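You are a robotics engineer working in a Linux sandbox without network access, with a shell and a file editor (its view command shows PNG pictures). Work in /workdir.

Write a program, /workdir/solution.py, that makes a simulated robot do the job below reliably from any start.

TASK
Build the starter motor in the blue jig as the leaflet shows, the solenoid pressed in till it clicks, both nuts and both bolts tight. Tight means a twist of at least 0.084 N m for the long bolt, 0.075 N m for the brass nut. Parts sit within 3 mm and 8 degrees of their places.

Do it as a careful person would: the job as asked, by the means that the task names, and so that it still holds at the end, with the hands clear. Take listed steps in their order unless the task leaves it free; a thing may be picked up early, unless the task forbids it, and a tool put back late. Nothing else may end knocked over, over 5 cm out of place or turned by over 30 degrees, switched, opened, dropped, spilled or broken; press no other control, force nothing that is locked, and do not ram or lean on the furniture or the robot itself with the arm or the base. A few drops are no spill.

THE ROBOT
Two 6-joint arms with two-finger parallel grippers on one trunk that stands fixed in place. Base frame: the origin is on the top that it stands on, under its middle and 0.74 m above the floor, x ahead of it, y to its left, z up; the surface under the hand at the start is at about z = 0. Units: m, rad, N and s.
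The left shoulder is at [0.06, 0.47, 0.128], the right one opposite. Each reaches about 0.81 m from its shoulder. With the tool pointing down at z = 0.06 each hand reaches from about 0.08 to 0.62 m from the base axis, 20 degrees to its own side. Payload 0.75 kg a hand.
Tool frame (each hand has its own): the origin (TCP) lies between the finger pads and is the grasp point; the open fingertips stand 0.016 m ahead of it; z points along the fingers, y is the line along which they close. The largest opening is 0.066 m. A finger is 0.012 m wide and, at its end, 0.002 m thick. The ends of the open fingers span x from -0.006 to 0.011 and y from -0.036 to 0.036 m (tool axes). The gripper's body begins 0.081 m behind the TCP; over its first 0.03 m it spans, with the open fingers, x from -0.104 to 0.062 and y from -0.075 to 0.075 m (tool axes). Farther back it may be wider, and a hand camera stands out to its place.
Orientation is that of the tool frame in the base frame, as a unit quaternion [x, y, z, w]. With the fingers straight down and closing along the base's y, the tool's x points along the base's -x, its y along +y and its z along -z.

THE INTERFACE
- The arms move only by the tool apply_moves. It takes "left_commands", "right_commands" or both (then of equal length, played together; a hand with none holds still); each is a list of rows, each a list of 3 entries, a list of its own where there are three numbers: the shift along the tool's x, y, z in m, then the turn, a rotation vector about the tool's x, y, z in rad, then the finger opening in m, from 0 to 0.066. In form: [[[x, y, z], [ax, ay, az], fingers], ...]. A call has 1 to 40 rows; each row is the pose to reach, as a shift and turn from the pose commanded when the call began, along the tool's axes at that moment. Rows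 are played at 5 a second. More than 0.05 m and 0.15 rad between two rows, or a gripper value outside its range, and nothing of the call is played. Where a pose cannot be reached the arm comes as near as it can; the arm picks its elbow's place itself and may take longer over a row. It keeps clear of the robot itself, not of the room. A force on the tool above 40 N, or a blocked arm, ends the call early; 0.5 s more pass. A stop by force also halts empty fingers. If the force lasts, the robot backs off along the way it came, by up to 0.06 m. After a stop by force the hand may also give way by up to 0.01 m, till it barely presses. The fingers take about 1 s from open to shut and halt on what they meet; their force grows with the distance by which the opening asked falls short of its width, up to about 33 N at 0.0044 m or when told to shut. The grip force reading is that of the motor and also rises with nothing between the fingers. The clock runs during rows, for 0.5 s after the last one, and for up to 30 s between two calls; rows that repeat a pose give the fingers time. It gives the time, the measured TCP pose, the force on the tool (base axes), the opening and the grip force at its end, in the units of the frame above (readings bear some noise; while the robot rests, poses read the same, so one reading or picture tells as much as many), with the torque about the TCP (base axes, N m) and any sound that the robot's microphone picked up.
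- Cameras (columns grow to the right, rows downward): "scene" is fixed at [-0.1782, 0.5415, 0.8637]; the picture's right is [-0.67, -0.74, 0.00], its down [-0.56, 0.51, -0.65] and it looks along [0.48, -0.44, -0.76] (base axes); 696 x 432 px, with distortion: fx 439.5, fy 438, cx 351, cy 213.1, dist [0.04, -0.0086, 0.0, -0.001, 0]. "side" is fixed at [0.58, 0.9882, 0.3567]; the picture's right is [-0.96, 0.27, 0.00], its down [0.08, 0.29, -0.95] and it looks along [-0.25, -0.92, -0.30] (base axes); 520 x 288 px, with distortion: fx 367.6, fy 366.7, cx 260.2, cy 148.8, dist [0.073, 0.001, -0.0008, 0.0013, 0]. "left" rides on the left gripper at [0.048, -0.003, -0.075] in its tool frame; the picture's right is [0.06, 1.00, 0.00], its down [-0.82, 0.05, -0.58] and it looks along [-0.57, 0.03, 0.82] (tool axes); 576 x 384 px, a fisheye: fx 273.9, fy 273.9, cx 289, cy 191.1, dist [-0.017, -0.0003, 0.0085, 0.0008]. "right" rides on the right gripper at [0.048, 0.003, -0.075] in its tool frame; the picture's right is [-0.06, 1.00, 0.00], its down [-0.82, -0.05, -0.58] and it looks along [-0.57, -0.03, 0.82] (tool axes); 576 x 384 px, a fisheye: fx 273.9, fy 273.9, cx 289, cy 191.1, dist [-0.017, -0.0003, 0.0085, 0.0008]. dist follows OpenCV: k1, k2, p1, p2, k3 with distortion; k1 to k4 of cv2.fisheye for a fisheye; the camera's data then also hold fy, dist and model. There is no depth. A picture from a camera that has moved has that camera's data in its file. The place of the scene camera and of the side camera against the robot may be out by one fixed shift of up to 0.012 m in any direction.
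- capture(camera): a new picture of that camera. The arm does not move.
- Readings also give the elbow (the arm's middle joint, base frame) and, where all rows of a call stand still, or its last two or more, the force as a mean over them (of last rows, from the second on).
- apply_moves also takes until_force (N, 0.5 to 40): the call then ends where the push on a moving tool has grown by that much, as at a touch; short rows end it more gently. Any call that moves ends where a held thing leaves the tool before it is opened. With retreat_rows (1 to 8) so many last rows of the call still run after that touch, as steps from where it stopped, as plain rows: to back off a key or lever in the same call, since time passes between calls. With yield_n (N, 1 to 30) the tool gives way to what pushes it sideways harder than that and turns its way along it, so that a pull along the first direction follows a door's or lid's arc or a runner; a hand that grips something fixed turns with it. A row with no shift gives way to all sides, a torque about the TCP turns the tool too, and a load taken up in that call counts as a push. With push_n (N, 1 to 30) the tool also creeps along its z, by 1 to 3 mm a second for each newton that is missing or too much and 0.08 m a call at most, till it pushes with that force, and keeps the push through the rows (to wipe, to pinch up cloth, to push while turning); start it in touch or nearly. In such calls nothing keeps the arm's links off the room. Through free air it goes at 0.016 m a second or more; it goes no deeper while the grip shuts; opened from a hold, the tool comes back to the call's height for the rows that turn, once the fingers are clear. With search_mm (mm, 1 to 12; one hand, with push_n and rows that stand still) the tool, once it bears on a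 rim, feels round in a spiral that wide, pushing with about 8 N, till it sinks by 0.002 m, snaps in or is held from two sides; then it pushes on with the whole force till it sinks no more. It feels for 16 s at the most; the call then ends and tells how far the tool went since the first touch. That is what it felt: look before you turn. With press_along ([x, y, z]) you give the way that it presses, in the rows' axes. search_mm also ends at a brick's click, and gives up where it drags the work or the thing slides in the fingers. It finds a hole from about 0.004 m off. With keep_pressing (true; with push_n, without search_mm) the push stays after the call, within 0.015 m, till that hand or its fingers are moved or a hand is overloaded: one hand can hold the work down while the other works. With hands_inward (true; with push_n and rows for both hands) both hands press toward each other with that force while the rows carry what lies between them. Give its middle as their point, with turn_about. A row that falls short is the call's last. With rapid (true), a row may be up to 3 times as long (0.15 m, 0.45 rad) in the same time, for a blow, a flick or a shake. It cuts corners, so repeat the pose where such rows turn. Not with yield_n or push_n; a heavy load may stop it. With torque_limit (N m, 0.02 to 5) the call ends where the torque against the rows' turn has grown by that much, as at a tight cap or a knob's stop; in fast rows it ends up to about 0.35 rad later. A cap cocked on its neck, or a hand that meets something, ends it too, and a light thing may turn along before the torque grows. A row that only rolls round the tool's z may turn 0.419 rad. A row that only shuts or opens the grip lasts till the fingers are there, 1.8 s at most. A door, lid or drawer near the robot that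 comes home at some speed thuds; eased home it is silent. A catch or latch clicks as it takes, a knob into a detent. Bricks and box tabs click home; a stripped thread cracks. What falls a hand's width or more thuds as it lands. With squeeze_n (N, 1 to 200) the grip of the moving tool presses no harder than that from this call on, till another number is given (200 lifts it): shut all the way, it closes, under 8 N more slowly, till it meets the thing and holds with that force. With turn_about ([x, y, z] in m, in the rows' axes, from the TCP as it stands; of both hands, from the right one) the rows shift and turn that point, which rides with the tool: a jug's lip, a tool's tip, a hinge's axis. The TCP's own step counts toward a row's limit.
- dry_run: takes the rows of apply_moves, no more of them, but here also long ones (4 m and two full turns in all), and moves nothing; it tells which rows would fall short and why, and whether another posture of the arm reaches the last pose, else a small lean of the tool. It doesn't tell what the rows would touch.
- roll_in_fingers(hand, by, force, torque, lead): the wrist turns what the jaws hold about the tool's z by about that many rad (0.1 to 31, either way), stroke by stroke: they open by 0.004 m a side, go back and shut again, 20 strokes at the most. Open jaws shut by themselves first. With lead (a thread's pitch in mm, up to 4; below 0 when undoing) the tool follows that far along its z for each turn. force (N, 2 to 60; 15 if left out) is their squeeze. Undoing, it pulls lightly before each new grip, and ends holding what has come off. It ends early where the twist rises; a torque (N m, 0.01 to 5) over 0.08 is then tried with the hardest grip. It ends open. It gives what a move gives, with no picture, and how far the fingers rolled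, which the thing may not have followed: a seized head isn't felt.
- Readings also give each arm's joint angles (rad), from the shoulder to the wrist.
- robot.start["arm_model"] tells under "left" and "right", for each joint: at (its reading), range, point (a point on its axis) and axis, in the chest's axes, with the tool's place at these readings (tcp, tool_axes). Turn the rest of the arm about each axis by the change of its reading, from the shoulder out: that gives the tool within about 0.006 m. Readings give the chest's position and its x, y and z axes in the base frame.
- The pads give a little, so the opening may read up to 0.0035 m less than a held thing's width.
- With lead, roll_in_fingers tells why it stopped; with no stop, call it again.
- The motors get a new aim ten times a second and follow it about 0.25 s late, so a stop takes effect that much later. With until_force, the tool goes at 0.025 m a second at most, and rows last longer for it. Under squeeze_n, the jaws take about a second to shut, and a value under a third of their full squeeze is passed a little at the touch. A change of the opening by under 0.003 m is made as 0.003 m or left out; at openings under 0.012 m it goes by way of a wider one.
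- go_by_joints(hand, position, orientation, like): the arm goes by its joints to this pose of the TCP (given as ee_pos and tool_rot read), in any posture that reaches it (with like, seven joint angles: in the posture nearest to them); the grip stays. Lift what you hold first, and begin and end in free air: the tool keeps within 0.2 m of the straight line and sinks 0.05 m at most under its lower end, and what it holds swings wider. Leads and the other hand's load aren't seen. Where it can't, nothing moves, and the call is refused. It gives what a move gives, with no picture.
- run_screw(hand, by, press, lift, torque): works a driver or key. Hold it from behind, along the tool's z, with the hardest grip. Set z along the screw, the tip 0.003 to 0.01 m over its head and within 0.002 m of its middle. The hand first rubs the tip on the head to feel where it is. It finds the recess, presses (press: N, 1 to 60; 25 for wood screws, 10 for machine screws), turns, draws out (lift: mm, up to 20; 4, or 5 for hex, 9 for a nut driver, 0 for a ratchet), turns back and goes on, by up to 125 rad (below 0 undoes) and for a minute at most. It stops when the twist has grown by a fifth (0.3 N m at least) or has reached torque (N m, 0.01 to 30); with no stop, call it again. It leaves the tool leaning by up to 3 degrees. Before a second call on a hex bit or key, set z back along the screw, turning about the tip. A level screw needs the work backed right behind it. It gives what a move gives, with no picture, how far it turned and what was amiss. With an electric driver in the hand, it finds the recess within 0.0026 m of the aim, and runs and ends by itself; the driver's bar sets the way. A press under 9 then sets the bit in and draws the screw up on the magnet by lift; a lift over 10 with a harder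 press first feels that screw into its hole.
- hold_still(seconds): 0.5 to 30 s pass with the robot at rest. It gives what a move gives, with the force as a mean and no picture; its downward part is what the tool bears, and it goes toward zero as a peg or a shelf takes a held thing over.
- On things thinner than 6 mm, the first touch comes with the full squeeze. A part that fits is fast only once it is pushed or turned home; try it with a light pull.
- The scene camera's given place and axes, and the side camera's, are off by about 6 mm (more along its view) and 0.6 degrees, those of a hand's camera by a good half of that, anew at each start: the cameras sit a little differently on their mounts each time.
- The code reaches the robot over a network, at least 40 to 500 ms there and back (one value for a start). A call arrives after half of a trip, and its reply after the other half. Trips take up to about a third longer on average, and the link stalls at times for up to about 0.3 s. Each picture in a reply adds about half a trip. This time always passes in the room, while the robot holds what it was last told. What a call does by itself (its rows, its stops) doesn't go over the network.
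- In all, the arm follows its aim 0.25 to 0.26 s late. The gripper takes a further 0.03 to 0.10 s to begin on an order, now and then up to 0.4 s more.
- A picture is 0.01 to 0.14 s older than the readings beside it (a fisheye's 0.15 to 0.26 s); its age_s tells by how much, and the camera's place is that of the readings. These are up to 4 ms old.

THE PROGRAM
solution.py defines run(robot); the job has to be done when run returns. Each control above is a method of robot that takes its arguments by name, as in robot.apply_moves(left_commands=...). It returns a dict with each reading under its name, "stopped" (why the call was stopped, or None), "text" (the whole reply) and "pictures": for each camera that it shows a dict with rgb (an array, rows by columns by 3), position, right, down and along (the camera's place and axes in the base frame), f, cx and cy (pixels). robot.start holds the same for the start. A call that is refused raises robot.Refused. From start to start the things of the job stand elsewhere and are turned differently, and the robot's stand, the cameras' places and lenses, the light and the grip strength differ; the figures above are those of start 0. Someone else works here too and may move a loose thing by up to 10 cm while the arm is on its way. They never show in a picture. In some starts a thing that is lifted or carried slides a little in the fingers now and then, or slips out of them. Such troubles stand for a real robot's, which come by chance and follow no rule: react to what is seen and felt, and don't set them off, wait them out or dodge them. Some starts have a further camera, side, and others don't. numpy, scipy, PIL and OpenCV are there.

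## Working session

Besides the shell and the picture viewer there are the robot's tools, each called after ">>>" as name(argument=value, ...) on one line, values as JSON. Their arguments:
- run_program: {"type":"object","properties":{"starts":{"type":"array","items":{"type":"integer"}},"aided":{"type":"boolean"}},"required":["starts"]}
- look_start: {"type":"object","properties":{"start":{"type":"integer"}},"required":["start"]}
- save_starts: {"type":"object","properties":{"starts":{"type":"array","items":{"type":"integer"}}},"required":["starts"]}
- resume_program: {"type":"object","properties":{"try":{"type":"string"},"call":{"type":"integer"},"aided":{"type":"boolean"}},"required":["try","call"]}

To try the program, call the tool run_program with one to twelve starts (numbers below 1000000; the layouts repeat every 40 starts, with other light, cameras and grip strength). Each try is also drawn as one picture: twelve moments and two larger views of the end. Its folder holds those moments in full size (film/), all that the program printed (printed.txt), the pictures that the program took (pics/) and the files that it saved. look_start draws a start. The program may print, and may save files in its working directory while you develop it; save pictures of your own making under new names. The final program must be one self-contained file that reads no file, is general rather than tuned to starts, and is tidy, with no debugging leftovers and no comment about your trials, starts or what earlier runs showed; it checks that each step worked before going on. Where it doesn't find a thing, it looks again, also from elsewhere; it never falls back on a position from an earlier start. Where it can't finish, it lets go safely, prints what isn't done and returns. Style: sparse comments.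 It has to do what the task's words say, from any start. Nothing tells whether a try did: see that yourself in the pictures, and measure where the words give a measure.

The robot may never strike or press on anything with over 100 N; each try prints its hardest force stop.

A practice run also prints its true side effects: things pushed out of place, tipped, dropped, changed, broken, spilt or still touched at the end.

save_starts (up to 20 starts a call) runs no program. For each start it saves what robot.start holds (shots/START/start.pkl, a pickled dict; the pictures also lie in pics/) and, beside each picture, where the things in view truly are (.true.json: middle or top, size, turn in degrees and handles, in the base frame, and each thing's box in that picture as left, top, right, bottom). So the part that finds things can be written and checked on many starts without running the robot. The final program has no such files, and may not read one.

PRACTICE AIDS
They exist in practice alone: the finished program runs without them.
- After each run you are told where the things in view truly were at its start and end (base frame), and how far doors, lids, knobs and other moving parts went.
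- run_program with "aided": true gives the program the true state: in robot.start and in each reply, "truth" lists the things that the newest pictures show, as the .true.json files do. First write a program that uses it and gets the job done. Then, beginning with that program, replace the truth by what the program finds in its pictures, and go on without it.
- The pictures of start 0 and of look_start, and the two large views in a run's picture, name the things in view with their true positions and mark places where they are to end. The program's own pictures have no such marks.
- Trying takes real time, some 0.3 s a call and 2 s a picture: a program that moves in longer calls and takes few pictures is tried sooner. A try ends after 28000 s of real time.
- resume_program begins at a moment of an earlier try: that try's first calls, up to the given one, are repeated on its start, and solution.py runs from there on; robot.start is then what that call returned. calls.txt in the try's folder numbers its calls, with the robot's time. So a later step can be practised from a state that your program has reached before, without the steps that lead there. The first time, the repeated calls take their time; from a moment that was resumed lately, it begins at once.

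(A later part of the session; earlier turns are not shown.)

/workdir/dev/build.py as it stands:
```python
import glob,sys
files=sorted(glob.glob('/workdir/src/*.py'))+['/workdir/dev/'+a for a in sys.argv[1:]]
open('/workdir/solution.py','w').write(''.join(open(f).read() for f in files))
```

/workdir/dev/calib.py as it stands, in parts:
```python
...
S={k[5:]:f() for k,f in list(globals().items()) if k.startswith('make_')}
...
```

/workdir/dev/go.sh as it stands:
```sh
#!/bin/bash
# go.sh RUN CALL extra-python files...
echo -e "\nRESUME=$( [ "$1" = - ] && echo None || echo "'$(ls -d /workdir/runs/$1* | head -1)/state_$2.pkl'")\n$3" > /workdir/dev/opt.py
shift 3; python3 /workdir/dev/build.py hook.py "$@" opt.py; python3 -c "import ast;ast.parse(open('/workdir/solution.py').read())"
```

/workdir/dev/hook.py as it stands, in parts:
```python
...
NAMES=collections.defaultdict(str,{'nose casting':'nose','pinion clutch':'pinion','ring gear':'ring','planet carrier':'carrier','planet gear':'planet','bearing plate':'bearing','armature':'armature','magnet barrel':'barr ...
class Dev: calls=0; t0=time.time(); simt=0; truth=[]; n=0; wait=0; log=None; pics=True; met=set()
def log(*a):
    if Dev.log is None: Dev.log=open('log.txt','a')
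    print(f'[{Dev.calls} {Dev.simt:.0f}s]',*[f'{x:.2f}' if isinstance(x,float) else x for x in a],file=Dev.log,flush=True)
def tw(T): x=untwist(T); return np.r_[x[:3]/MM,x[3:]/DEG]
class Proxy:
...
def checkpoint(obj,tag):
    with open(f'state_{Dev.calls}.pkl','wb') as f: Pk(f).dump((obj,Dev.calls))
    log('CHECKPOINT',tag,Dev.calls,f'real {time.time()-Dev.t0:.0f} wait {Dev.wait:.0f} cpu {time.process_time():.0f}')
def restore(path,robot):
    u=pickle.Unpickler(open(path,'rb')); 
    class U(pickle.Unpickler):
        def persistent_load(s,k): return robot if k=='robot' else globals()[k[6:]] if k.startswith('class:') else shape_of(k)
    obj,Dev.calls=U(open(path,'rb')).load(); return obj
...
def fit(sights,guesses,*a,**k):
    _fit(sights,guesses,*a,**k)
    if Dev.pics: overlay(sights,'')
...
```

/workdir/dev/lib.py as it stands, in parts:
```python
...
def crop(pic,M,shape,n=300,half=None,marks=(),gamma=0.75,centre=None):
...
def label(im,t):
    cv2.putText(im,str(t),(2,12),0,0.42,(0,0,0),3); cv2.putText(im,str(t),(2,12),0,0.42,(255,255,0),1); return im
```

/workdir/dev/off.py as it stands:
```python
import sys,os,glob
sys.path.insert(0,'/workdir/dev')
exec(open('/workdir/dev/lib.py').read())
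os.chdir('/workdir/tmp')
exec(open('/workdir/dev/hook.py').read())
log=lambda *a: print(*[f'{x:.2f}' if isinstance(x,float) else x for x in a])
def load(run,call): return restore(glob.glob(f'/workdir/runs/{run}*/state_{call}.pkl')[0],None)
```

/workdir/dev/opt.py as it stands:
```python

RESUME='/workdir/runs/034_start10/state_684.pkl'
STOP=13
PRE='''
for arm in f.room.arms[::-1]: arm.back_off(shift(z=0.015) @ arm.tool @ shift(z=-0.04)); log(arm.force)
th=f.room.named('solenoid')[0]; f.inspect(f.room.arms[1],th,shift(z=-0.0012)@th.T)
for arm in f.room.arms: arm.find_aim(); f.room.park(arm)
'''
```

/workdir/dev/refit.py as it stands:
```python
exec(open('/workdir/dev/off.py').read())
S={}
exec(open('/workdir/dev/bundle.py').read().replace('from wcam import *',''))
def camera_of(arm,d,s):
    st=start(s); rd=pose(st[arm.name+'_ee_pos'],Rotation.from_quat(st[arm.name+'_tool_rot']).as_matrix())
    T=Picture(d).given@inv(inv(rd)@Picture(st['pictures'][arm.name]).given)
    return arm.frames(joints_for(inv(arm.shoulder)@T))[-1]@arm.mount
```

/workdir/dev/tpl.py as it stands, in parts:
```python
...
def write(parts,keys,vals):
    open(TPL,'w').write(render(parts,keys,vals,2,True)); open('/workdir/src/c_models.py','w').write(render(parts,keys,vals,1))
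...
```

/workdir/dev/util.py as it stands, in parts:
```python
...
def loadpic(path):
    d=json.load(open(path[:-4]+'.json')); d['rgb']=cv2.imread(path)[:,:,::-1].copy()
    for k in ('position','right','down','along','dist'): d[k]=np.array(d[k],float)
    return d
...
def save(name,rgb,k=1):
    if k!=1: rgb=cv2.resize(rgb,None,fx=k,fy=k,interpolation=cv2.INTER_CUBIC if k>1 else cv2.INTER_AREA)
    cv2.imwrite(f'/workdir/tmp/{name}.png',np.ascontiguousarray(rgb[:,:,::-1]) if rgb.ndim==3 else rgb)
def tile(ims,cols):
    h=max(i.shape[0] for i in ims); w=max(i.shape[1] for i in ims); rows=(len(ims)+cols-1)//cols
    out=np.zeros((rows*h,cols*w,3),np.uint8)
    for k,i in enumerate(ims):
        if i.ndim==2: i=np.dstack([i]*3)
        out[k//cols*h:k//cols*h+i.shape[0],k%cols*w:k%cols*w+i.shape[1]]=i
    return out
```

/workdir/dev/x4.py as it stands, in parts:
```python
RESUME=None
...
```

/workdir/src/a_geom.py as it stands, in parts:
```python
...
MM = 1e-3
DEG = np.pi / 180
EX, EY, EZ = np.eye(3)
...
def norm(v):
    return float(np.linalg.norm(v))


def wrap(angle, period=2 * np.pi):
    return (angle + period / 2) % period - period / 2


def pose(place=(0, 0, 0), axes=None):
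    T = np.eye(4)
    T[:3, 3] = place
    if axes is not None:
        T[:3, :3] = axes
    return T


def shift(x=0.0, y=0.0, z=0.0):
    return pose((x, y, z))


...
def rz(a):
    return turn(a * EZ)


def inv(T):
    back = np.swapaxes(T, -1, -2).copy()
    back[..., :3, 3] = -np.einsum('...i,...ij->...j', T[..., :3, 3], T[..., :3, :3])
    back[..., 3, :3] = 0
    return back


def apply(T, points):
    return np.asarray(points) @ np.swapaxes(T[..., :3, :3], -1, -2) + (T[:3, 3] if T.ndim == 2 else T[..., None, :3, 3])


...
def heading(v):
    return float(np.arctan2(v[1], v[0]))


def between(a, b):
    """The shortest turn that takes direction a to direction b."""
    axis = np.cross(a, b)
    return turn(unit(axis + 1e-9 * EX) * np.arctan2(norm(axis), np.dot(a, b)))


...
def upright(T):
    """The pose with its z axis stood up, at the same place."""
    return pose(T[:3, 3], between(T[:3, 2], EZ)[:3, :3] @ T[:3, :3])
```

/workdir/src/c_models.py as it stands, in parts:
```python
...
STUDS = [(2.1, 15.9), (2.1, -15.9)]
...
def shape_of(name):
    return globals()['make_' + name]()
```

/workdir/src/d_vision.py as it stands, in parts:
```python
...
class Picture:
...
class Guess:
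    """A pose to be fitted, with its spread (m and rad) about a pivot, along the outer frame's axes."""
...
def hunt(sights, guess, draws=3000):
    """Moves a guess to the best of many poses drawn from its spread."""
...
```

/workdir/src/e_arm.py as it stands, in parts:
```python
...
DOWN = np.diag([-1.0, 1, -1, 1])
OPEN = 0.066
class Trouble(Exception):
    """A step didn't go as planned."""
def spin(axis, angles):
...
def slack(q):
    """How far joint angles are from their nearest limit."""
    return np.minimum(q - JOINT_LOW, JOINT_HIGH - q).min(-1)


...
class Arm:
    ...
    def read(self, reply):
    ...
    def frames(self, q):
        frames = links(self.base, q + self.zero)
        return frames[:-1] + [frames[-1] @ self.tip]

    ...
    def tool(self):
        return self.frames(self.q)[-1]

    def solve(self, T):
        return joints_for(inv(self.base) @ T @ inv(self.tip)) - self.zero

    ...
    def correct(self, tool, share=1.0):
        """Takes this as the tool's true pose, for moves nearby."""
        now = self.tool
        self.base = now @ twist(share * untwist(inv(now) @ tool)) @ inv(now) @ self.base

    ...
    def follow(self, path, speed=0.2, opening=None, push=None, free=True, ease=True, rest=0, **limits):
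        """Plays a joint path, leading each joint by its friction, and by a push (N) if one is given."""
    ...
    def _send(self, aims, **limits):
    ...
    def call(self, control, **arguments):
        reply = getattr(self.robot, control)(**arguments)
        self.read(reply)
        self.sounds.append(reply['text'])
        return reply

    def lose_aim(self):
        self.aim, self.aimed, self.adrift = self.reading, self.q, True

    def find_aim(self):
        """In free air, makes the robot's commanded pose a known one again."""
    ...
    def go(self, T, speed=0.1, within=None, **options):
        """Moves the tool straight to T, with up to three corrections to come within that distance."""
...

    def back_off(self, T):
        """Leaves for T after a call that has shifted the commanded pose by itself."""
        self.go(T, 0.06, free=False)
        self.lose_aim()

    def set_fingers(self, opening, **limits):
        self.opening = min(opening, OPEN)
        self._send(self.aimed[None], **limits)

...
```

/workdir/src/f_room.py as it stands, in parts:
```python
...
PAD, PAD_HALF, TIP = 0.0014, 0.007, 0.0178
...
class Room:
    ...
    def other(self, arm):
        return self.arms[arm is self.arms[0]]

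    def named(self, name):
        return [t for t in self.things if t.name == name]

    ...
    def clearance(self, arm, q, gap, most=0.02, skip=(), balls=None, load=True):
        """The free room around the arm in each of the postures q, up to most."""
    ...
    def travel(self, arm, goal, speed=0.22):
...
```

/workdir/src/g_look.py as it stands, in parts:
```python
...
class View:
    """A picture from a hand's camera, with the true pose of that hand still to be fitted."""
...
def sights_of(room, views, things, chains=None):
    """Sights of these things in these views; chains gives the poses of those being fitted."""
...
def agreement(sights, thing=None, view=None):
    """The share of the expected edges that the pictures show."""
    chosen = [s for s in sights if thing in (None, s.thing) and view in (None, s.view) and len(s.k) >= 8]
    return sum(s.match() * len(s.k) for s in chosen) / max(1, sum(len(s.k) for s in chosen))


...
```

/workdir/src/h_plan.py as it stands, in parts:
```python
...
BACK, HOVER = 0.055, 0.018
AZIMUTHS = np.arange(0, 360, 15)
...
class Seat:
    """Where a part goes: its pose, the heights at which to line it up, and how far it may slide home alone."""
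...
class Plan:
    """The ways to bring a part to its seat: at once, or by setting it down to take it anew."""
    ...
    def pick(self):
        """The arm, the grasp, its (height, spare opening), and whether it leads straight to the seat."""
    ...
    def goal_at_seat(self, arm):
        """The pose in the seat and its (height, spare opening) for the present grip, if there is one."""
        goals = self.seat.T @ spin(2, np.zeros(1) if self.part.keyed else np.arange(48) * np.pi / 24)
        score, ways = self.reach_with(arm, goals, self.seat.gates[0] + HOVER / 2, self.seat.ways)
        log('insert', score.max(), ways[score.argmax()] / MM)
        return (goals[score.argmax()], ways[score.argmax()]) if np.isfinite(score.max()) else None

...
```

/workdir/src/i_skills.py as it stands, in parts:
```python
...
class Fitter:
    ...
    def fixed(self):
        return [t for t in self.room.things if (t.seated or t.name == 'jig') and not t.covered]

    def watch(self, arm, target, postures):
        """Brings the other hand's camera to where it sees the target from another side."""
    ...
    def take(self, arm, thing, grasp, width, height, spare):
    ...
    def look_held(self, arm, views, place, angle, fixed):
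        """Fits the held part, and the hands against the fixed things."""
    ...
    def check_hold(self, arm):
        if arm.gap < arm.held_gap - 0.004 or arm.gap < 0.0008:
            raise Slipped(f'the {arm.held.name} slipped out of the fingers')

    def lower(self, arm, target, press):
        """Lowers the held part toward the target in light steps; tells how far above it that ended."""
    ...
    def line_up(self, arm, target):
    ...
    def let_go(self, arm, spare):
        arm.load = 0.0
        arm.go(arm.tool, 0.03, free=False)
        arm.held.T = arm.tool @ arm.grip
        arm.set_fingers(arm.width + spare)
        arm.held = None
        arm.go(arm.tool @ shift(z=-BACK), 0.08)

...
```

View /workdir/tmp/o.png

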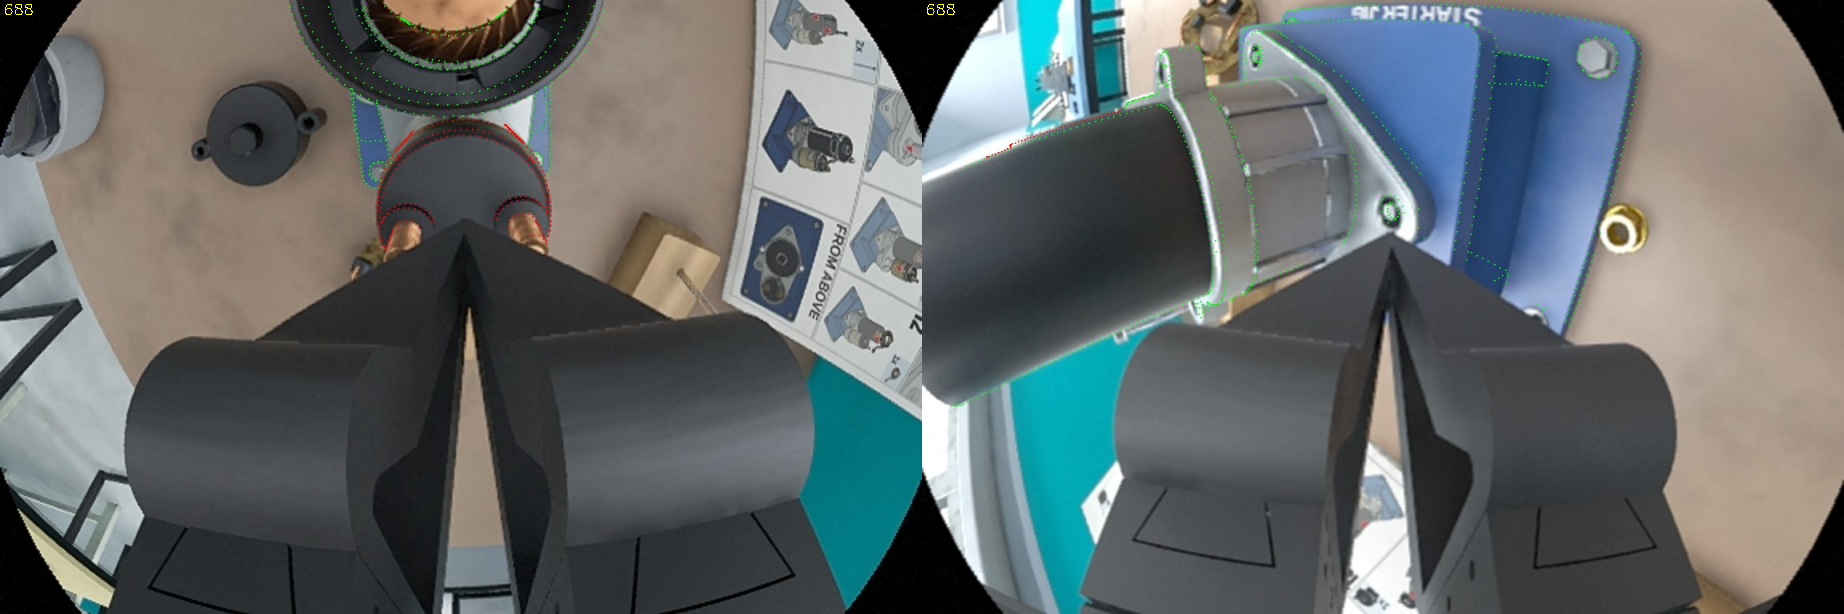

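```bash
cd /workdir; cat > dev/x6.py <<'E'

def run(robot):
    robot=Proxy(robot)
    try:
        f=restore(RESUME,robot); room=f.room; N=upright(room.named('nose')[0].T)
        room.named('solenoid')[0].T=S=N@shift(0.0639,0,0.0608); room.named('brushes')[0].T=N@shift(z=0.0576+0.1)
        for n in ('pinion','ring','carrier','planet','bearing','plunger'):
            for t in room.named(n): t.covered=True
        nut=min(room.named('nut'),key=lambda t:t.T[1,3]); log(tw(nut.T))
        seat=Seat(S@shift(*np.array(STUDS[0])*MM,0.0967),[0.007])
        plan=Plan(room,nut,seat); arm,k,(h,sp),direct=plan.pick()
        f.take(arm,nut,plan.part.tools[k],plan.part.widths[k],h,sp); arm.base=arm.fitted
        goal,(h,sp)=plan.goal_at_seat(arm); log('tool',tw(goal@inv(arm.grip)),tw(arm.grip))
        postures = [arm.solve(shift(z=z) @ goal @ inv(arm.grip)) for z in (0, seat.gates[0])]
        f.watch(arm, goal[:3, 3], [arm.q, *postures])
        room.travel(arm, arm.solve(shift(z=seat.gates[0] + HOVER) @ goal @ inv(arm.grip)))
        f.check_hold(arm)
        arm.go(shift(z=seat.gates[0]) @ goal @ inv(arm.grip), 0.04, 0.002)
        f.line_up(arm,shift(z=0.004)@goal); f.line_up(arm,shift(z=0.004)@goal); checkpoint(f,'gate')
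        log(f.lower(arm,shift(z=-0.012)@goal,False))
        f.look_held(arm, [View(arm), View(room.other(arm))], 0.001, 0.03, f.fixed()); log('down',tw(inv(goal)@arm.tool@arm.grip),[(t['centre'],t['yaw'],t['tilt']) for t in Dev.truth if 'nut' in t['name']])
        f.goal=goal; checkpoint(f,'down')
        for by in (1.5,3,6):
            r=arm.call('roll_in_fingers',hand=arm.name,by=by,force=15,torque=0.06,lead=1.25); log(r['text'][-300:].replace('\n',' | '),tw(inv(goal)@arm.tool@arm.grip),arm.gap/MM,arm.force)
            robot.capture(camera=arm.name); robot.capture(camera='left'); log([(t['centre'],t['yaw'],t['tilt']) for t in Dev.truth if 'nut' in t['name']])
        checkpoint(f,'x')
    except Exception: traceback.print_exc(file=sys.stdout)
E
dev/go.sh 035 741 "" x4.py x5.py x6.py
```

```text
(no output)
```

>>> resume_program(try="035_start10", call=741, aided=true)

```text
start 10: the program ran to its end; ended at 1109 s after 45 calls; force stops 0; side effects: none; picture: runs/036_start10/film.png
truly, at the start (base frame, m): nose casting middle [0.315, 0.212, 0.035], turned -102.0 degrees; pinion clutch middle [0.567, 0.224, 0.038], turned -176.0 degrees; ring gear middle [0.583, 0.362, 0.013], turned -61.0 degrees; planet carrier middle [0.252, 0.357, 0.038], turned 127.0 degrees; planet gear middle [0.239, 0.086, 0.006], turned -24.0 degrees; planet gear middle [0.184, 0.111, 0.006], turned 162.0 degrees; planet gear middle [0.206, 0.251, 0.006], turned 96.0 degrees; bearing plate middle [0.442, 0.015, 0.005], turned 166.0 degrees; armature middle [0.472, 0.42, 0.06], turned -100.0 degrees; magnet barrel middle [0.583, -0.402, 0.045], turned 69.0 degrees; solenoid plunger middle [0.224, -0.331, 0.022], turned -32.0 degrees; brush plate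 middle [0.252, -0.21, 0.016], turned -154.0 degrees; brush cover middle [0.19, -0.082, 0.02], turned -88.0 degrees; new solenoid middle [0.398, -0.414, 0.026], turned 106.0 degrees; long bolt middle [0.478, -0.195, 0.071], turned -111.0 degrees; long bolt middle [0.463, -0.236, 0.071], turned -111.0 degrees
truly, at the end (base frame, m): nose casting middle [0.324, -0.045, 0.079], turned -90.0 degrees; armature middle [0.326, -0.031, 0.167], turned -73.0 degrees; magnet barrel middle [0.325, -0.03, 0.155], turned 128.0 degrees; brush plate middle [0.325, -0.051, 0.198], turned -90.0 degrees; brush cover middle [0.19, -0.082, 0.02], turned -88.0 degrees; new solenoid middle [0.325, -0.094, 0.153], turned -90.0 degrees; long bolt middle [0.478, -0.195, 0.071], turned -111.0 degrees; long bolt middle [0.463, -0.236, 0.071], turned -111.0 degrees; brass nut middle [0.341, -0.096, 0.196], turned -149.0 degrees; brass nut middle [0.324, 0.073, 0.005], turned 23.0 degrees; square block middle [0.296, -0.234, 0.012], turned -101.0 degrees; bolt block middle [0.471, -0.216, 0.021], turned -111.0 degrees; starter leaflet middle [0.644, -0.034, 0.133], turned -89.0 degrees; shaft block middle [0.48, 0.24, 0.021], turned -90.0 degrees
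```

```bash
cd /workdir; cat runs/036_start10/log.txt | cut -c1-460; cat runs/036_start10/printed.txt
```

```text
[741 0s] [ 292.1 -404.3    0.3    0.1   -0.1   37.4]
[741 0s] plan right [np.int64(16), np.int64(4)] True -0.19 -0.00 [ 0. 20.]
[744 972s] locate nut [ 0.  -0.3 -1.5] [-0.4 -0.6  0.1] tool [ 0.2 -0.   0.7  0.1  0.  -0. ] 0.76
[746 974s] locate nut [-0.9 -0.  -1.9] [ 0.  -0.1 -0.1] tool [ 0.  -0.2 -0.8 -0.   0.2 -0. ] 0.71
[749 978s] at grasp [-0.3  0.1 -0.1 -0.3  0.  -0.2] [-2.3 -0.7  1.3]
[751 980s] gap 12.20 12.80 32.80 [ 0.4  1.   0.5 -0.1  0.1 -0.1]
[752 981s] lifted [0.6 0.7 1. ] [ 1.   1.2 -4.7] 12.20
[753 981s] held nut [-1.7 -2.4 -3.1 -2.5  2.  -0.9] 0.67/0.00 tool [0. 0. 0. 0. 0. 0.]
[753 981s] insert -0.00 [0. 6.]
[753 981s] tool [ 337.6  -89.2  224.3 -125.1 -126.7   -4. ] [ -1.5  -0.2  23.9 154.1  90.5   4.6]
[755 984s] route True 51 tilt 0.00 [ 0.3 -0.2  2.4 -0.   0.9  1.7] [0.9 0.4 1.  0.  1.7 2.5] 0.19
[762 991s] held nut [ 1.1  1.9  3.7  2.2 -1.1  1.2] 0.65/0.52 0.46/0.53 tool [-0.9  1.1 -0.1 -0.   0.5  0.3]
[762 991s]   gate [1.9 0.9 6.2] [ 2.5 -1.6  0.9]
[767 995s] held nut [ 0.2  0.2  0.4  0.4 -0.5  0.5] 0.65/0.52 0.45/0.51 tool [ 0.1 -0.4  0.4 -0.1  0.   0. ]
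[767 995s]   gate [-0.5  0.   0.3] [ 0.6 -0.4  0.4]
[770 997s] held nut [ 0.   0.   0.1  0.1 -0.2  0.9] 0.65/0.51 0.45/0.52 tool [ 0.   0.1 -0.3  0.  -0.   0. ]
[770 997s]   gate [ 0.5 -0.2  0.1] [ 0.2 -0.2  1. ]
[773 1000s] CHECKPOINT gate 773 real 80 wait 24 cpu 3
[774 1001s]   lower 8.02 [ 0.1 -0.6 -0.2] [4.9 7.5 3.3] 12.20
[775 1002s]   lower 0.00 [ 0.2 -0.8  4.6] [4.9 7.  6.7] 12.20
[775 1002s] 0.00
[777 1002s] held nut [-0.  -0.1 -0.4  0.  -0.3 -1.4] 0.76/0.50 0.50/0.52 tool [ 0.2 -0.1 -0.1  0.  -0.1 -0. ]
[777 1002s] down [-0.3 -0.7 -7.6  0.  -0.7 -1.4] [([0.341, -0.096, 0.198], 89.0, 0), ([0.324, 0.073, 0.005], 23.0, 0)]
[777 1002s] CHECKPOINT down 777 real 87 wait 31 cpu 3
[778 1023s]   reply roll_in_fingers None fingers rolled: 1.501 | strokes: 2
[778 1023s]  -0.06, 0.0] | right_finger_gap: 0.0215 | right_grip_force: 0.2 | right_joint angles: [0.955, 0.37, 0.0, 1.117, -0.024, 1.607, 1.915] | right_elbow: [0.1551, -0.336, 0.3858] | chest position: [0.0001, 0.0, 0.1279] | chest axes: [[1.0, 0.0, 0.0], [0.0, 1.0, 0.0], [0.0, 0.0, 1.0]] | fingers rolled: 1.501 | strokes: 2 [-0.8  2.8 -5.8  0.3 -1.  33.3] 21.50 [-3.7 -5.2 -2.3]
[780 1023s] [([0.341, -0.096, 0.197], 3.0, 0), ([0.324, 0.073, 0.005], 23.0, 0)]
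[781 1047s]   reply roll_in_fingers None fingers rolled: 3.002 | strokes: 3
[781 1047s] 0.03, -0.02] | right_finger_gap: 0.0213 | right_grip_force: 0.2 | right_joint angles: [0.951, 0.374, 0.0, 1.115, -0.026, 1.607, 1.751] | right_elbow: [0.156, -0.336, 0.3859] | chest position: [0.0001, 0.0, 0.1279] | chest axes: [[1.0, 0.0, 0.0], [0.0, 1.0, 0.0], [0.0, 0.0, 1.0]] | fingers rolled: 3.002 | strokes: 3 [-0.1  1.6 -6.9  0.1 -0.8 42.5] 21.30 [4.1 5.6 2.7]
[783 1047s] [([0.341, -0.096, 0.197], -168.0, 0), ([0.324, 0.073, 0.005], 23.0, 0)]
[784 1108s]   reply roll_in_fingers None fingers rolled: 6.004 | strokes: 6
[784 1108s] 0.02, 0.02] | right_finger_gap: 0.0413 | right_grip_force: 0.0 | right_joint angles: [0.956, 0.38, 0.0, 1.117, -0.033, 1.609, 2.478] | right_elbow: [0.1561, -0.3341, 0.3849] | chest position: [0.0001, 0.0, 0.1279] | chest axes: [[1.0, 0.0, 0.0], [0.0, 1.0, 0.0], [0.0, 0.0, 1.0]] | fingers rolled: 6.004 | strokes: 6 [  1.    1.6 -10.4  -0.2  -0.5   1.1] 41.30 [1.1 1.8 1.4]
[786 1108s] [([0.341, -0.096, 0.196], -149.0, 0), ([0.324, 0.073, 0.005], 23.0, 0)]
[786 1108s] CHECKPOINT x 786 real 262 wait 206 cpu 3
```

```bash
cd /workdir; cat > dev/x6.py <<'E'

def roll(arm,angle,step=0.4,rest=0,**limits):
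    n=int(abs(angle)/step)+1
    rows=[[[0,0,0],[0,0,angle*min(1,(i+1)/n)],arm.opening] for i in range(n+rest)]
    r=arm.call('apply_moves',**{arm.name+'_commands':rows},**limits)
    if r['stopped']: arm.lose_aim()
    else: arm.aimed=arm.aimed+np.eye(6)[5]*angle; arm.aim=arm.aim@rz(angle)
    return r['stopped']
def tn(robot,arm):
    robot.capture(camera='left'); return [(t['centre'],t['yaw']) for t in Dev.truth if 'nut' in t['name'] and t['centre'][2]>0.1]
def run(robot):
    robot=Proxy(robot)
    try:
        f=restore(RESUME,robot); room=f.room; arm=room.arms[1]; goal=f.goal; arm.lose_aim(); nut=arm.held; arm.held=None; arm.load=0
        arm.set_fingers(0.02); arm.find_aim(); z=0.0875-0.0967
        def centre(z):
            T=arm.tool; T=pose(goal[:3,3]+(z+0.0035+TIP)*EZ,between(T[:3,2],-EZ)[:3,:3]@T[:3,:3]); miss=(T-arm.tool)[:3,3]
            if norm(miss)>0.0008: arm.go(T,0.03,0.0008)
            log('  centre',miss/MM,(T-arm.tool)[:3,3]/MM)
        centre(z); roll(arm,-np.pi*5/3); 
        for i in range(12):
            centre(z); arm.set_fingers(0,squeeze_n=12); q=arm.q[5]; g=arm.gap
            st=roll(arm,np.pi*5/3,torque_limit=0.05); log(i,st,g/MM,arm.gap/MM,arm.squeeze,(arm.q[5]-q)/DEG,arm.torque*1000,arm.force,tn(robot,arm)); z-=(arm.q[5]-q)/2/np.pi*0.00125
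            if st: break
            arm.set_fingers(0.02); roll(arm,-np.pi*5/3)
        checkpoint(f,'seat')
        for i in range(14):
            roll(arm,4*DEG,rest=2,squeeze_n=200); log(i,arm.q[5]/DEG,(arm.aimed[5]-arm.q[5])*1e4,arm.torque*1000,arm.gap/MM,arm.squeeze,tn(robot,arm))
        checkpoint(f,'x')
    except Exception: traceback.print_exc(file=sys.stdout)
E
dev/go.sh 036 786 "" x4.py x5.py x6.py
```

```text
(no output)
```

>>> resume_program(try="036_start10", call=786, aided=true)

```text
start 10: the program ran to its end; ended at 1199 s after 83 calls; force stops 0; side effects: st nut is still touched; picture: runs/037_start10/film.png
truly, at the start (base frame, m): nose casting middle [0.315, 0.212, 0.035], turned -102.0 degrees; pinion clutch middle [0.567, 0.224, 0.038], turned -176.0 degrees; ring gear middle [0.583, 0.362, 0.013], turned -61.0 degrees; planet carrier middle [0.252, 0.357, 0.038], turned 127.0 degrees; planet gear middle [0.239, 0.086, 0.006], turned -24.0 degrees; planet gear middle [0.184, 0.111, 0.006], turned 162.0 degrees; planet gear middle [0.206, 0.251, 0.006], turned 96.0 degrees; bearing plate middle [0.442, 0.015, 0.005], turned 166.0 degrees; armature middle [0.472, 0.42, 0.06], turned -100.0 degrees; magnet barrel middle [0.583, -0.402, 0.045], turned 69.0 degrees; solenoid plunger middle [0.224, -0.331, 0.022], turned -32.0 degrees; brush plate middle [0.252, -0.21, 0.016], turned -154.0 degrees; brush cover middle [0.19, -0.082, 0.02], turned -88.0 degrees; new solenoid middle [0.398, -0.414, 0.026], turned 106.0 degrees; long bolt middle [0.478, -0.195, 0.071], turned -111.0 degrees; long bolt middle [0.463, -0.236, 0.071], turned -111.0 degrees
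truly, at the end (base frame, m): nose casting middle [0.324, -0.045, 0.079], turned -90.0 degrees; armature middle [0.326, -0.03, 0.167], turned -73.0 degrees; magnet barrel middle [0.326, -0.029, 0.155], turned 127.0 degrees; brush plate middle [0.326, -0.05, 0.198], turned -90.0 degrees; brush cover middle [0.19, -0.082, 0.02], turned -88.0 degrees; new solenoid middle [0.326, -0.094, 0.153], turned -90.0 degrees; long bolt middle [0.478, -0.195, 0.071], turned -111.0 degrees; long bolt middle [0.463, -0.236, 0.071], turned -111.0 degrees; brass nut middle [0.342, -0.096, 0.191], turned 92.0 degrees; brass nut middle [0.324, 0.073, 0.005], turned 23.0 degrees; square block middle [0.296, -0.234, 0.012], turned -101.0 degrees; bolt block middle [0.471, -0.216, 0.021], turned -111.0 degrees; starter leaflet middle [0.644, -0.034, 0.133], turned -89.0 degrees; shaft block middle [0.48, 0.24, 0.021], turned -90.0 degrees
```

```bash
cd /workdir; cat runs/037_start10/log.txt | cut -c1-330; cat runs/037_start10/printed.txt
```

```text
[792 1096s]   centre [ 3.6 -0.9 -6. ] [ 3.3 -0.9 -6. ]
[797 1105s]   centre [-2.3  1.6  7.8] [-0.8 -0.1  3.4]
[800 1112s] 0 None 16.10 15.40 9.70 299.43 [-60.  10.  20.] [3.1 2.9 0.9] [([0.341, -0.096, 0.196], 70.0)]
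[805 1119s]   centre [0.5 0.6 1.3] [ 0.1 -0.2  0.3]
[808 1126s] 1 None 14.30 12.60 10.00 299.71 [140. -50.  40.] [2.6 1.4 2.6] [([0.34, -0.097, 0.195], 151.0)]
[814 1135s]   centre [2.2 1.6 0.7] [-0.2 -1.1 -0.6]
[817 1140s] 2 None 13.70 12.60 9.50 299.77 [-180.   40.   10.] [2.4 2.3 0.3] [([0.342, -0.096, 0.194], -148.0)]
[823 1148s]   centre [-1.2 -1.6 -4.3] [-0.8 -0.3 -1.1]
[826 1153s] 3 None 12.60 12.60 9.50 299.26 [-90.  40.  10.] [ 2.8  1.5 -1.3] [([0.342, -0.096, 0.193], -88.0)]
[832 1161s]   centre [-0.8 -0.9 -3.9] [ 0.5  0.5 -1.9]
[835 1168s] 4 None 12.60 12.60 9.70 299.37 [190. -30.  20.] [3.  4.1 0.4] [([0.341, -0.097, 0.192], -30.0)]
[838 1174s]   centre [-1.   3.3 -0.6] [-0.3 -0.3  0.3]
[840 1180s]   reply apply_moves stopped in row 12 (right hand): the torque grew by the amount asked; the commanded pose is now the measured one stopped in row 12 (right hand): the torque grew by the amount asked; the commanded pose is now the measured one
[841 1180s] 5 stopped in row 12 (right hand): the torque grew by the amount asked; the commanded pose is now the measured one 12.70 12.40 10.70 242.19 [220. -90. -20.] [-3.7 -4.9 -3.5] [([0.342, -0.096, 0.192], 148.0)]
[841 1180s] CHECKPOINT seat 841 real 273 wait 135 cpu 2
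[843 1181s] 0 89.38 198.13 [-180.  100.   60.] 12.00 31.30 [([0.342, -0.096, 0.192], 145.0)]
[845 1182s] 1 93.39 196.26 [130. -80. 110.] 12.00 31.30 [([0.342, -0.096, 0.192], 141.0)]
[847 1184s] 2 97.40 194.40 [ 40. -70.  60.] 12.00 31.40 [([0.342, -0.096, 0.192], 137.0)]
[849 1185s] 3 101.87 112.53 [120.  60.  50.] 12.20 31.30 [([0.342, -0.096, 0.192], 132.0)]
[851 1186s] 4 105.42 190.66 [  0. -60.  70.] 12.20 31.20 [([0.342, -0.096, 0.192], 129.0)]
[853 1188s] 5 109.49 178.79 [ 40. -80.  10.] 12.20 31.00 [([0.342, -0.096, 0.191], 125.0)]
[855 1189s] 6 113.67 146.92 [ 90. -60.  40.] 12.20 31.80 [([0.342, -0.096, 0.191], 120.0)]
[857 1190s] 7 117.69 145.05 [ 180. -170.   30.] 12.20 31.10 [([0.342, -0.096, 0.191], 116.0)]
[859 1192s] 8 121.70 143.19 [-170.  120.  -20.] 12.00 30.90 [([0.342, -0.096, 0.191], 112.0)]
[861 1193s] 9 125.88 111.32 [150.  80.  80.] 12.00 31.00 [([0.342, -0.096, 0.191], 108.0)]
[863 1194s] 10 129.89 109.45 [ 20. -20.  30.] 12.00 31.10 [([0.342, -0.096, 0.191], 103.0)]
[865 1196s] 11 133.50 177.58 [ 40. -20.  50.] 12.00 31.10 [([0.342, -0.096, 0.191], 100.0)]
[867 1197s] 12 137.51 175.71 [ 70. -70.  20.] 12.00 31.10 [([0.342, -0.096, 0.191], 96.0)]
[869 1198s] 13 141.41 193.84 [100. -50.  50.] 12.00 31.10 [([0.342, -0.096, 0.191], 92.0)]
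[869 1198s] CHECKPOINT x 869 real 336 wait 198 cpu 2
```

```bash
cd /workdir; ls runs/037_start10/pics/*.png | tr '\n' ' ' | sed 's/runs.037_start10.pics.//g'; cat > tmp/t.py <<'E'
exec(open('/workdir/dev/refit.py').read())
f=load('037',869); room=f.room; arm=room.arms[0]
fs=sorted(glob.glob('/workdir/runs/037*/pics/*_left.png'))[-20:]; fs=fs[:6]+fs[7::6]
ims=[]
for p in fs:
    d=loadpic(p); M=inv(arm.tool@arm.mount)@room.named('solenoid')[0].T
    ims.append(label(crop(Picture(d),M,shape_of('nut'),420,half=0.035,centre=(0.002,0.016,0.092)),p[-12:-9]))
save('o',tile(ims,3))
E
python3 tmp/t.py
```

```text
862_left.png 876_left.png 884_left.png 893_left.png 903_left.png 912_left.png 918_left.png 920_left.png 922_left.png 924_left.png 926_left.png 928_left.png 930_left.png 932_left.png 934_left.png 936_left.png 938_left.png 940_left.png 942_left.png 944_left.png 946_left.png 
```

View /workdir/tmp/o.png

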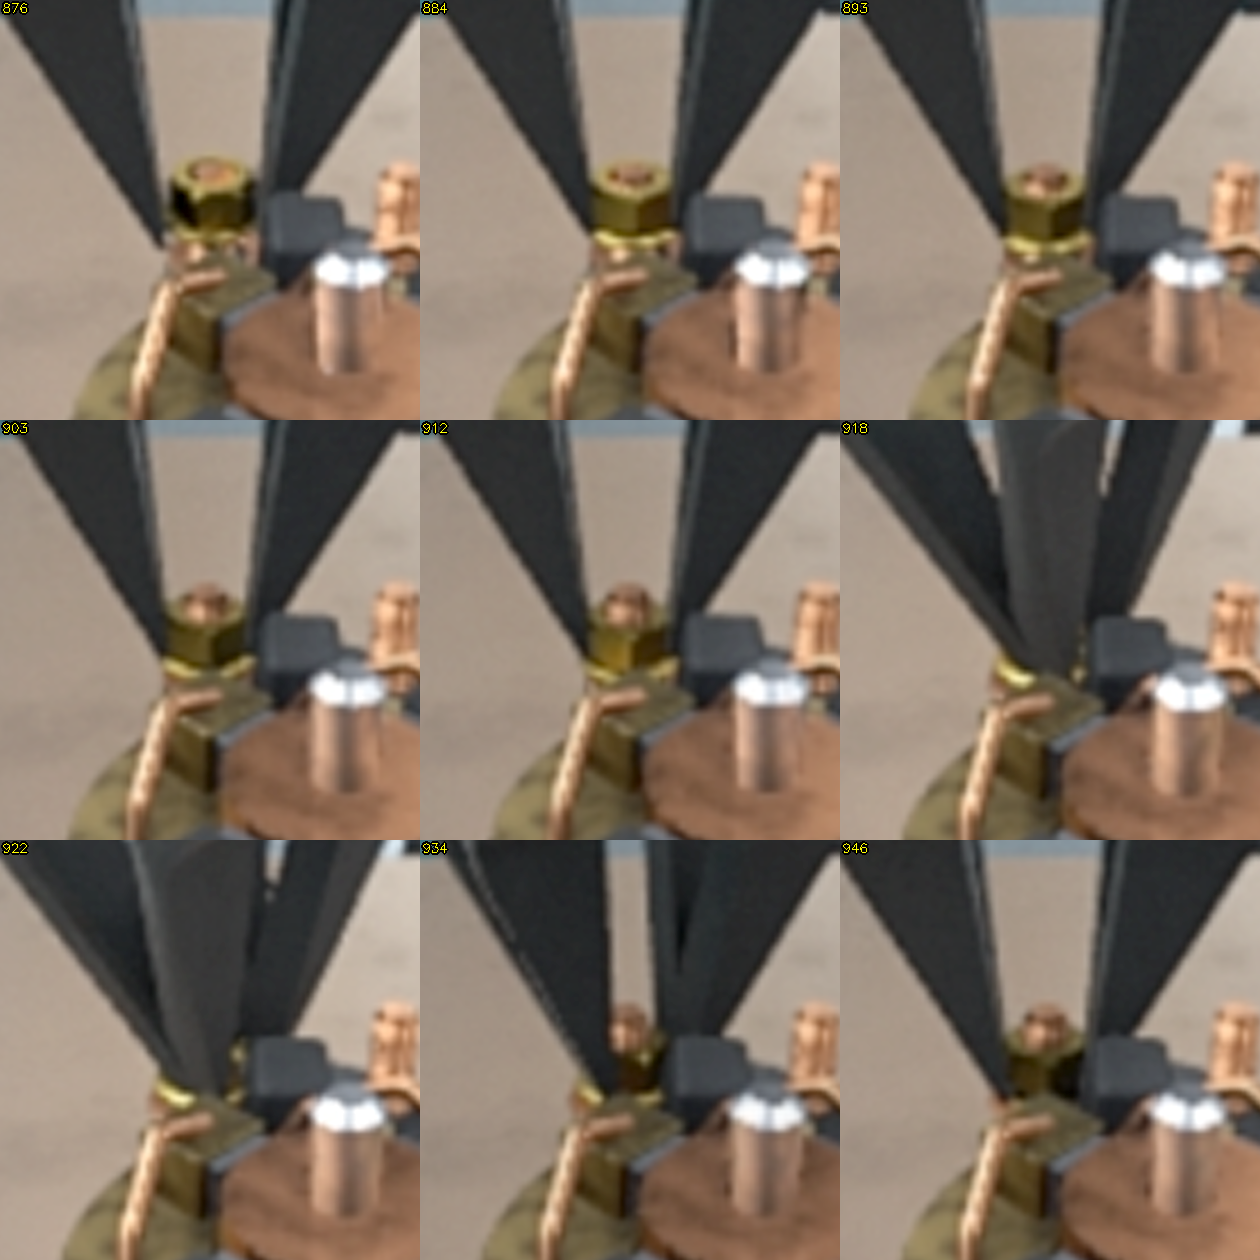

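```bash
cd /workdir; cat > tmp/t.py <<'E'
exec(open('/workdir/dev/off.py').read())
f=load('037',869); room=f.room
for a in room.arms: print(tw(a.tip),a.zero/DEG,tw(inv(a.shoulder)@a.fitted),a.sag*1000,a.play*1000)
E
python3 tmp/t.py; grep learn runs/014_start10/log.txt; cat dev/calib.py | head -30 | cut -c1-200
```

```text
[ 1.6  0.2 -1.8 -0.   0.  -0. ] [-0.5 -0.2  0.2  0.5 -2.  -0.6] [-5.9  8.   0.2 -0.   0.  -0. ] [ -2.2 -15.1  -8.1  -2.7  -0.4  -0.1] [ 2.6 12.   5.9  3.   2.3  1.6]
[ 1.   0.4 -0.   0.1 -0.   0. ] [-0.2 -0.2 -0.2  1.1  2.6  1.7] [ 4.8  4.4 -0.   0.   0.  -0. ] [ -0.8 -17.3  -7.4   0.5   0.9   1.2] [ 2.7 13.5  7.9  2.7  3.7  2.3]
[17 18s] learn left [ 3.  -4.7 -3.3 -1.5 -1.3 -0.1] -> [ 0.4 -0.8  0.2 -0.2 -0.1 -0. ]
[19 24s] learn left [-1.1  2.3 -1.5 -0.3  0.2 -0.3] -> [-0.1 -0.4 -0.4 -0.1  0.1 -0.1]
[21 27s] learn left [ 1.6  1.6  0.7  0.7 -0.   0.1] -> [ 0.3  1.4  0.2  0.5 -0.   0.1]
[24 36s] learn left [ 0.4  1.6 -1.1 -0.1 -0.   0.3] -> [ 0.5  0.6 -0.3  0.  -0.1  0.1]
[27 47s] learn right [ 1.7  3.6 -1.7 -2.   0.8  1.9] -> [-0.2 -0.4 -0.2 -0.1  0.1  0. ]
[29 53s] learn right [ 4.6  0.6  2.9  0.8  0.4 -0. ] -> [-0.2  0.6  0.1  0.2  0.1  0.1]
[32 64s] learn right [ 0.7  2.4  0.6 -0.3 -0.4  0.1] -> [ 0.7  0.5 -0.2  0.  -0.2  0. ]
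[34 73s] learn right [-0.   2.2 -1.5  0.2 -0.1 -0. ] -> [-0.3  0.8 -0.7  0.2 -0.  -0.1]
from lib import *
NAMES={'nose casting':'nose','pinion clutch':'pinion','ring gear':'ring','planet carrier':'carrier','planet gear':'planet','bearing plate':'bearing','armature':'armature','magnet barrel':'barrel','sol
S={k[5:]:f() for k,f in list(globals().items()) if k.startswith('make_')}
def truepose(t):
    sh=S[NAMES[t['name']]]; R=rz(t['yaw']*DEG)
    if t['name']=='brush plate': R=R@turn(-t['tilt']*DEG*np.cross(EZ,unit((*EYE,0))))
    return pose(t['centre'])@R@pose(-sh.middle)
def block_fingers(pic,gap=0.066):
    k=gap/0.066
    for s in (-1,1):
        poly=np.array([(78*k,135),(72*k,170),(125,384),(300,384),(300,160),(200,170)]); poly[:,0]=289+s*poly[:,0]
        cv2.fillPoly(pic.blocked,[poly.astype(np.int32)],1)
def views(name,starts=(10,14,24,38),maxtilt=2):
    out=[]
    for s in starts:
        for n,yaw,tilt,p in pickle.load(open(f'../runs/009_start{s}/log.pkl','rb'))+(pickle.load(open('../runs/007_start10/log.pkl','rb')) if s==10 else []):
            if NAMES.get(n)!=name: continue
            pic=Picture(p); block_fingers(pic)
            ts=[t for t in truth(s) if t['name']==n and t['tilt']<=maxtilt]
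            if not ts: continue
            t=min(ts,key=lambda t:norm(pic.pixels(apply(inv(pic.given),t['centre']))-[289,120]))
            if norm(pic.pixels(apply(inv(pic.given),t['centre']))-[289,115])>30: continue
            out.append((s,pic,t))
    return out
def solve(name,**kw):
    res=[]
    for s,pic,t in views(name,**kw):
        sh=S[name]; M0=inv(pic.given)@truepose(t); best=None
        for sc in (0.94,0.97,1,1.03,1.06):
            M=pose(apply(M0,sh.middle)*(sc-1))@M0
```

```bash
cd /workdir; python3 - <<'E'
t=open('src/e_arm.py').read()
t=t.replace('''    def back_off(self''','''    def roll(self, to, step=0.4, **limits):
        """Turns the last joint alone to this angle; tells whether it got there."""
        angle = to - self.aimed[5]
        rows = [[[0, 0, 0], [0, 0, a], self.opening] for a in np.linspace(0, angle, int(abs(angle) / step) + 2)[1:].tolist()]
        if self.call('apply_moves', **{f'{self.name}_commands': rows}, **limits)['stopped']:
            self.lose_aim()
            return False
        self.aim, self.aimed = self.aim @ rz(angle), np.r_[self.aimed[:5], to]
        return True

    def relax(self, opening, **limits):
        """Moves the fingers while the joints' aims go to where friction holds the arm best."""
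        self.opening = min(opening, OPEN)
        self._send((self.q + self.sag)[None], **limits)

    def back_off(self''')
open('src/e_arm.py','w').write(t)
open('src/j_screws.py','w').write('''

# ---------------------------------------------------------------- nuts and bolts

class Thread:
    """A screw's pitch, flats and the height for the fingertips (mm), and the twist (N m) to give it."""

    def __init__(self, pitch, flats, hold, twist):
        self.pitch, self.flats, self.hold, self.twist = pitch * MM, flats * MM, hold * MM, twist


THREADS = {'nut': Thread(1.25, 13, 4.5, 0.12), 'bolt': Thread(0.8, 10, 129.5, 0.13)}
SIXTH = np.pi / 3
ROLLS = np.arange(-33, 34) * SIXTH / 12


class Screwing:
    """Runs a screw down to its home and tightens it, with strokes of the wrist."""

    def __init__(self, fitter, screw, home):
        self.fitter, self.room, self.screw, self.home = fitter, fitter.room, screw, home
        self.thread = THREADS[screw.name]
        self.height, self.spare = screw.T[2, 3] - home[2, 3], self.thread.flats + 0.0065
        self.arm, self.slant = self.choose_hand()

    def posture(self, arm, slant, back=0.0):
        """Joint angles that put the wrist's axis through the screw's flats."""
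        flats = shift(*self.home[:3, 3]) @ shift(z=self.height + self.thread.hold + 0.002)
        return arm.solve(flats @ slant @ shift(z=0.002 - TIP - back - arm.tip[2, 3]) @ arm.tip)

    def choose_hand(self):
        tilts, ways = (a.ravel() for a in np.meshgrid(np.arange(0, 33, 2) * DEG, AZIMUTHS * DEG))
        slants, scores = spin(2, ways) @ spin(1, tilts) @ spin(2, -ways) @ DOWN, []
        for arm in self.room.arms:
            arm.base = arm.fitted
            q = np.array([self.posture(arm, slants, back) for back in (0, 0.015)]) * [1, 1, 1, 1, 1, 0]
            reach = slack(q).min(0)
            scores.append(np.where(reach > 0.02, np.minimum(reach, 0.15) - tilts, -np.inf))
        side, k = np.unravel_index(np.argmax(scores), (2, len(slants)))
        if not np.isfinite(scores[side][k]):
            raise Trouble(f'neither hand can turn the {self.screw.name}')
        log('driver', side, tilts[k] / DEG, scores[side][k])
        return self.room.arms[side], slants[k]

    def window(self):
        """The longest span of the wrist, in whole sixths of a turn, over which the fingers are free and level."""
        arm = self.arm
        q = np.tile(self.posture(arm, self.slant), (len(ROLLS), 1))
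        q[:, 5] = ROLLS
        free = np.min([self.room.clearance(arm, q, gap, 0.003, [self.screw]) for gap in (self.thread.flats, self.spare)], 0)
        merit = np.minimum(free / 0.001, (0.19 - np.abs(arm.frames(q)[-1][:, 2, 1])) / 0.03)
        for sixths in (5, 4, 3, 2, 1):
            worst = np.lib.stride_tricks.sliding_window_view(merit, 12 * sixths + 1).min(1)
            k = (np.minimum(worst, 2) - 0.1 * np.abs(ROLLS[:len(worst)] + sixths * SIXTH / 2 - arm.q[5])).argmax()
            if worst[k] > 1 or sixths == 1:
                log('  window', ROLLS[k] / DEG, sixths, worst[k])
                return ROLLS[k], ROLLS[k] + sixths * SIXTH

    def look(self, doubt):
        """Measures how high the screw stands and where the hand is."""
        room, screw = self.room, self.screw
        views = [View(self.arm, 0.0012, 0.006), View(room.other(self.arm))]
        guess = Guess(shift(z=self.height) @ pose(self.home[:3, 3], screw.T[:3, :3]), (0.0003, 0.0003, doubt), (0.003, 0.003, 0.15))
        sights = sights_of(room, views, [screw, *self.fitter.fixed()], {screw: [guess]})
        for view in views:
            hunt([s for s in sights if s.view is view and s.thing is not screw], view.tool)
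        hunt(sights, guess)
        fit(sights, [guess, *(view.tool for view in views)], (2.5, 2, 1.5, 1, 0.7))
        log('  look', self.height / MM, tw(inv(self.home) @ guess.T), 'tool', tw(inv(self.arm.tool) @ views[0].tool.T), *[agreement(sights, screw, v) for v in views], dev_screw(screw))
        for view in views:
            view.arm.correct(view.tool.T)
        screw.T, self.height = guess.T, guess.T[2, 3] - self.home[2, 3]

    def centre(self):
        arm = self.arm
        for _ in range(3):
            q = np.r_[self.posture(arm, self.slant)[:5], arm.q[5]]
            miss = (arm.frames(q)[-1] - arm.tool)[:3, 3]
            log('  centre', miss / MM)
            if norm(miss) < 0.001:
                break
            arm.follow([q], 0.03)

    def stroke(self, squeeze, step, twist):
        """Grips the flats and turns; tells by how much, and whether the twist stopped it."""
        arm, screw = self.arm, self.screw
        first, last = self.window()
        arm.roll(first)
        askew = wrap(heading(arm.tool[:3, 1]) - heading(screw.T[:3, 1]) + 0.1, SIXTH * 1.0) - 0.1
        if abs(askew) > 0.1:
            arm.roll(first + askew % SIXTH)
        self.centre()
        arm.relax(0, squeeze_n=squeeze)
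        start, gap = arm.q[5], arm.gap
        free = arm.roll(last, step, torque_limit=twist)
        turned = arm.q[5] - start
        log('stroke', askew / DEG, turned / DEG, free, gap / MM, arm.gap / MM, arm.torque[2], arm.force)
        self.height -= turned * self.thread.pitch / (2 * np.pi)
        screw.T = pose(screw.T[:3, 3], rz(heading(arm.tool[:3, 1]) - np.pi / 2)[:3, :3])
        arm.relax(self.spare)
        return turned, not free

    def run(self):
        arm, room = self.arm, self.room
        q = np.r_[self.posture(arm, self.slant)[:5], 0]
        self.fitter.watch(arm, self.screw.middle if self.screw.name == 'nut' else apply(self.screw.T, 0.13 * EZ), [arm.q, q])
        arm.set_fingers(self.spare + 0.006)
        room.travel(arm, np.r_[self.posture(arm, self.slant, 0.015)[:5], self.window()[0]])
        self.look(0.002)
        self.centre()
        arm.set_fingers(self.spare)
        rolled = 0
        for n in range(120):
            turned, stopped = self.stroke(10, 0.4 if self.height > 0.0015 else 0.2, 0.05)
            rolled += turned
            if stopped or rolled > 5:
                self.look(0.0007)
                rolled = 0
            if stopped:
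                break
''')
open('dev/hook.py','a').write('''
def dev_screw(s): return [(t['centre'][2],t['yaw']) for t in Dev.truth if NAMES[t['name']]==s.name and norm(t['centre']-s.middle)<0.016]
''')
E
cat > dev/x6.py <<'E'

def run(robot):
    robot=Proxy(robot)
    try:
        f=restore(RESUME,robot); room=f.room; arm=room.arms[1]; nut=arm.held
        f.let_go(arm,0.007); S=room.named('solenoid')[0].T
        sc=Screwing(f,nut,S@shift(*np.array(STUDS[0])*MM,0.0806)); sc.run(); f.sc=sc
        checkpoint(f,'seat')
        arm.relax(0,squeeze_n=200)
        for i in range(14):
            arm.roll(arm.aimed[5]+4*DEG); r=arm.call('hold_still',seconds=0.5); robot.capture(camera='left'); log(i,arm.q[5]/DEG,(arm.aimed[5]-arm.q[5])*1e4,arm.torque*1000,arm.gap/MM,arm.squeeze,dev_screw(nut))
        checkpoint(f,'x')
    except Exception: traceback.print_exc(file=sys.stdout)
E
dev/go.sh 036 777 "" x4.py x5.py x6.py
```

```text
(no output)
```

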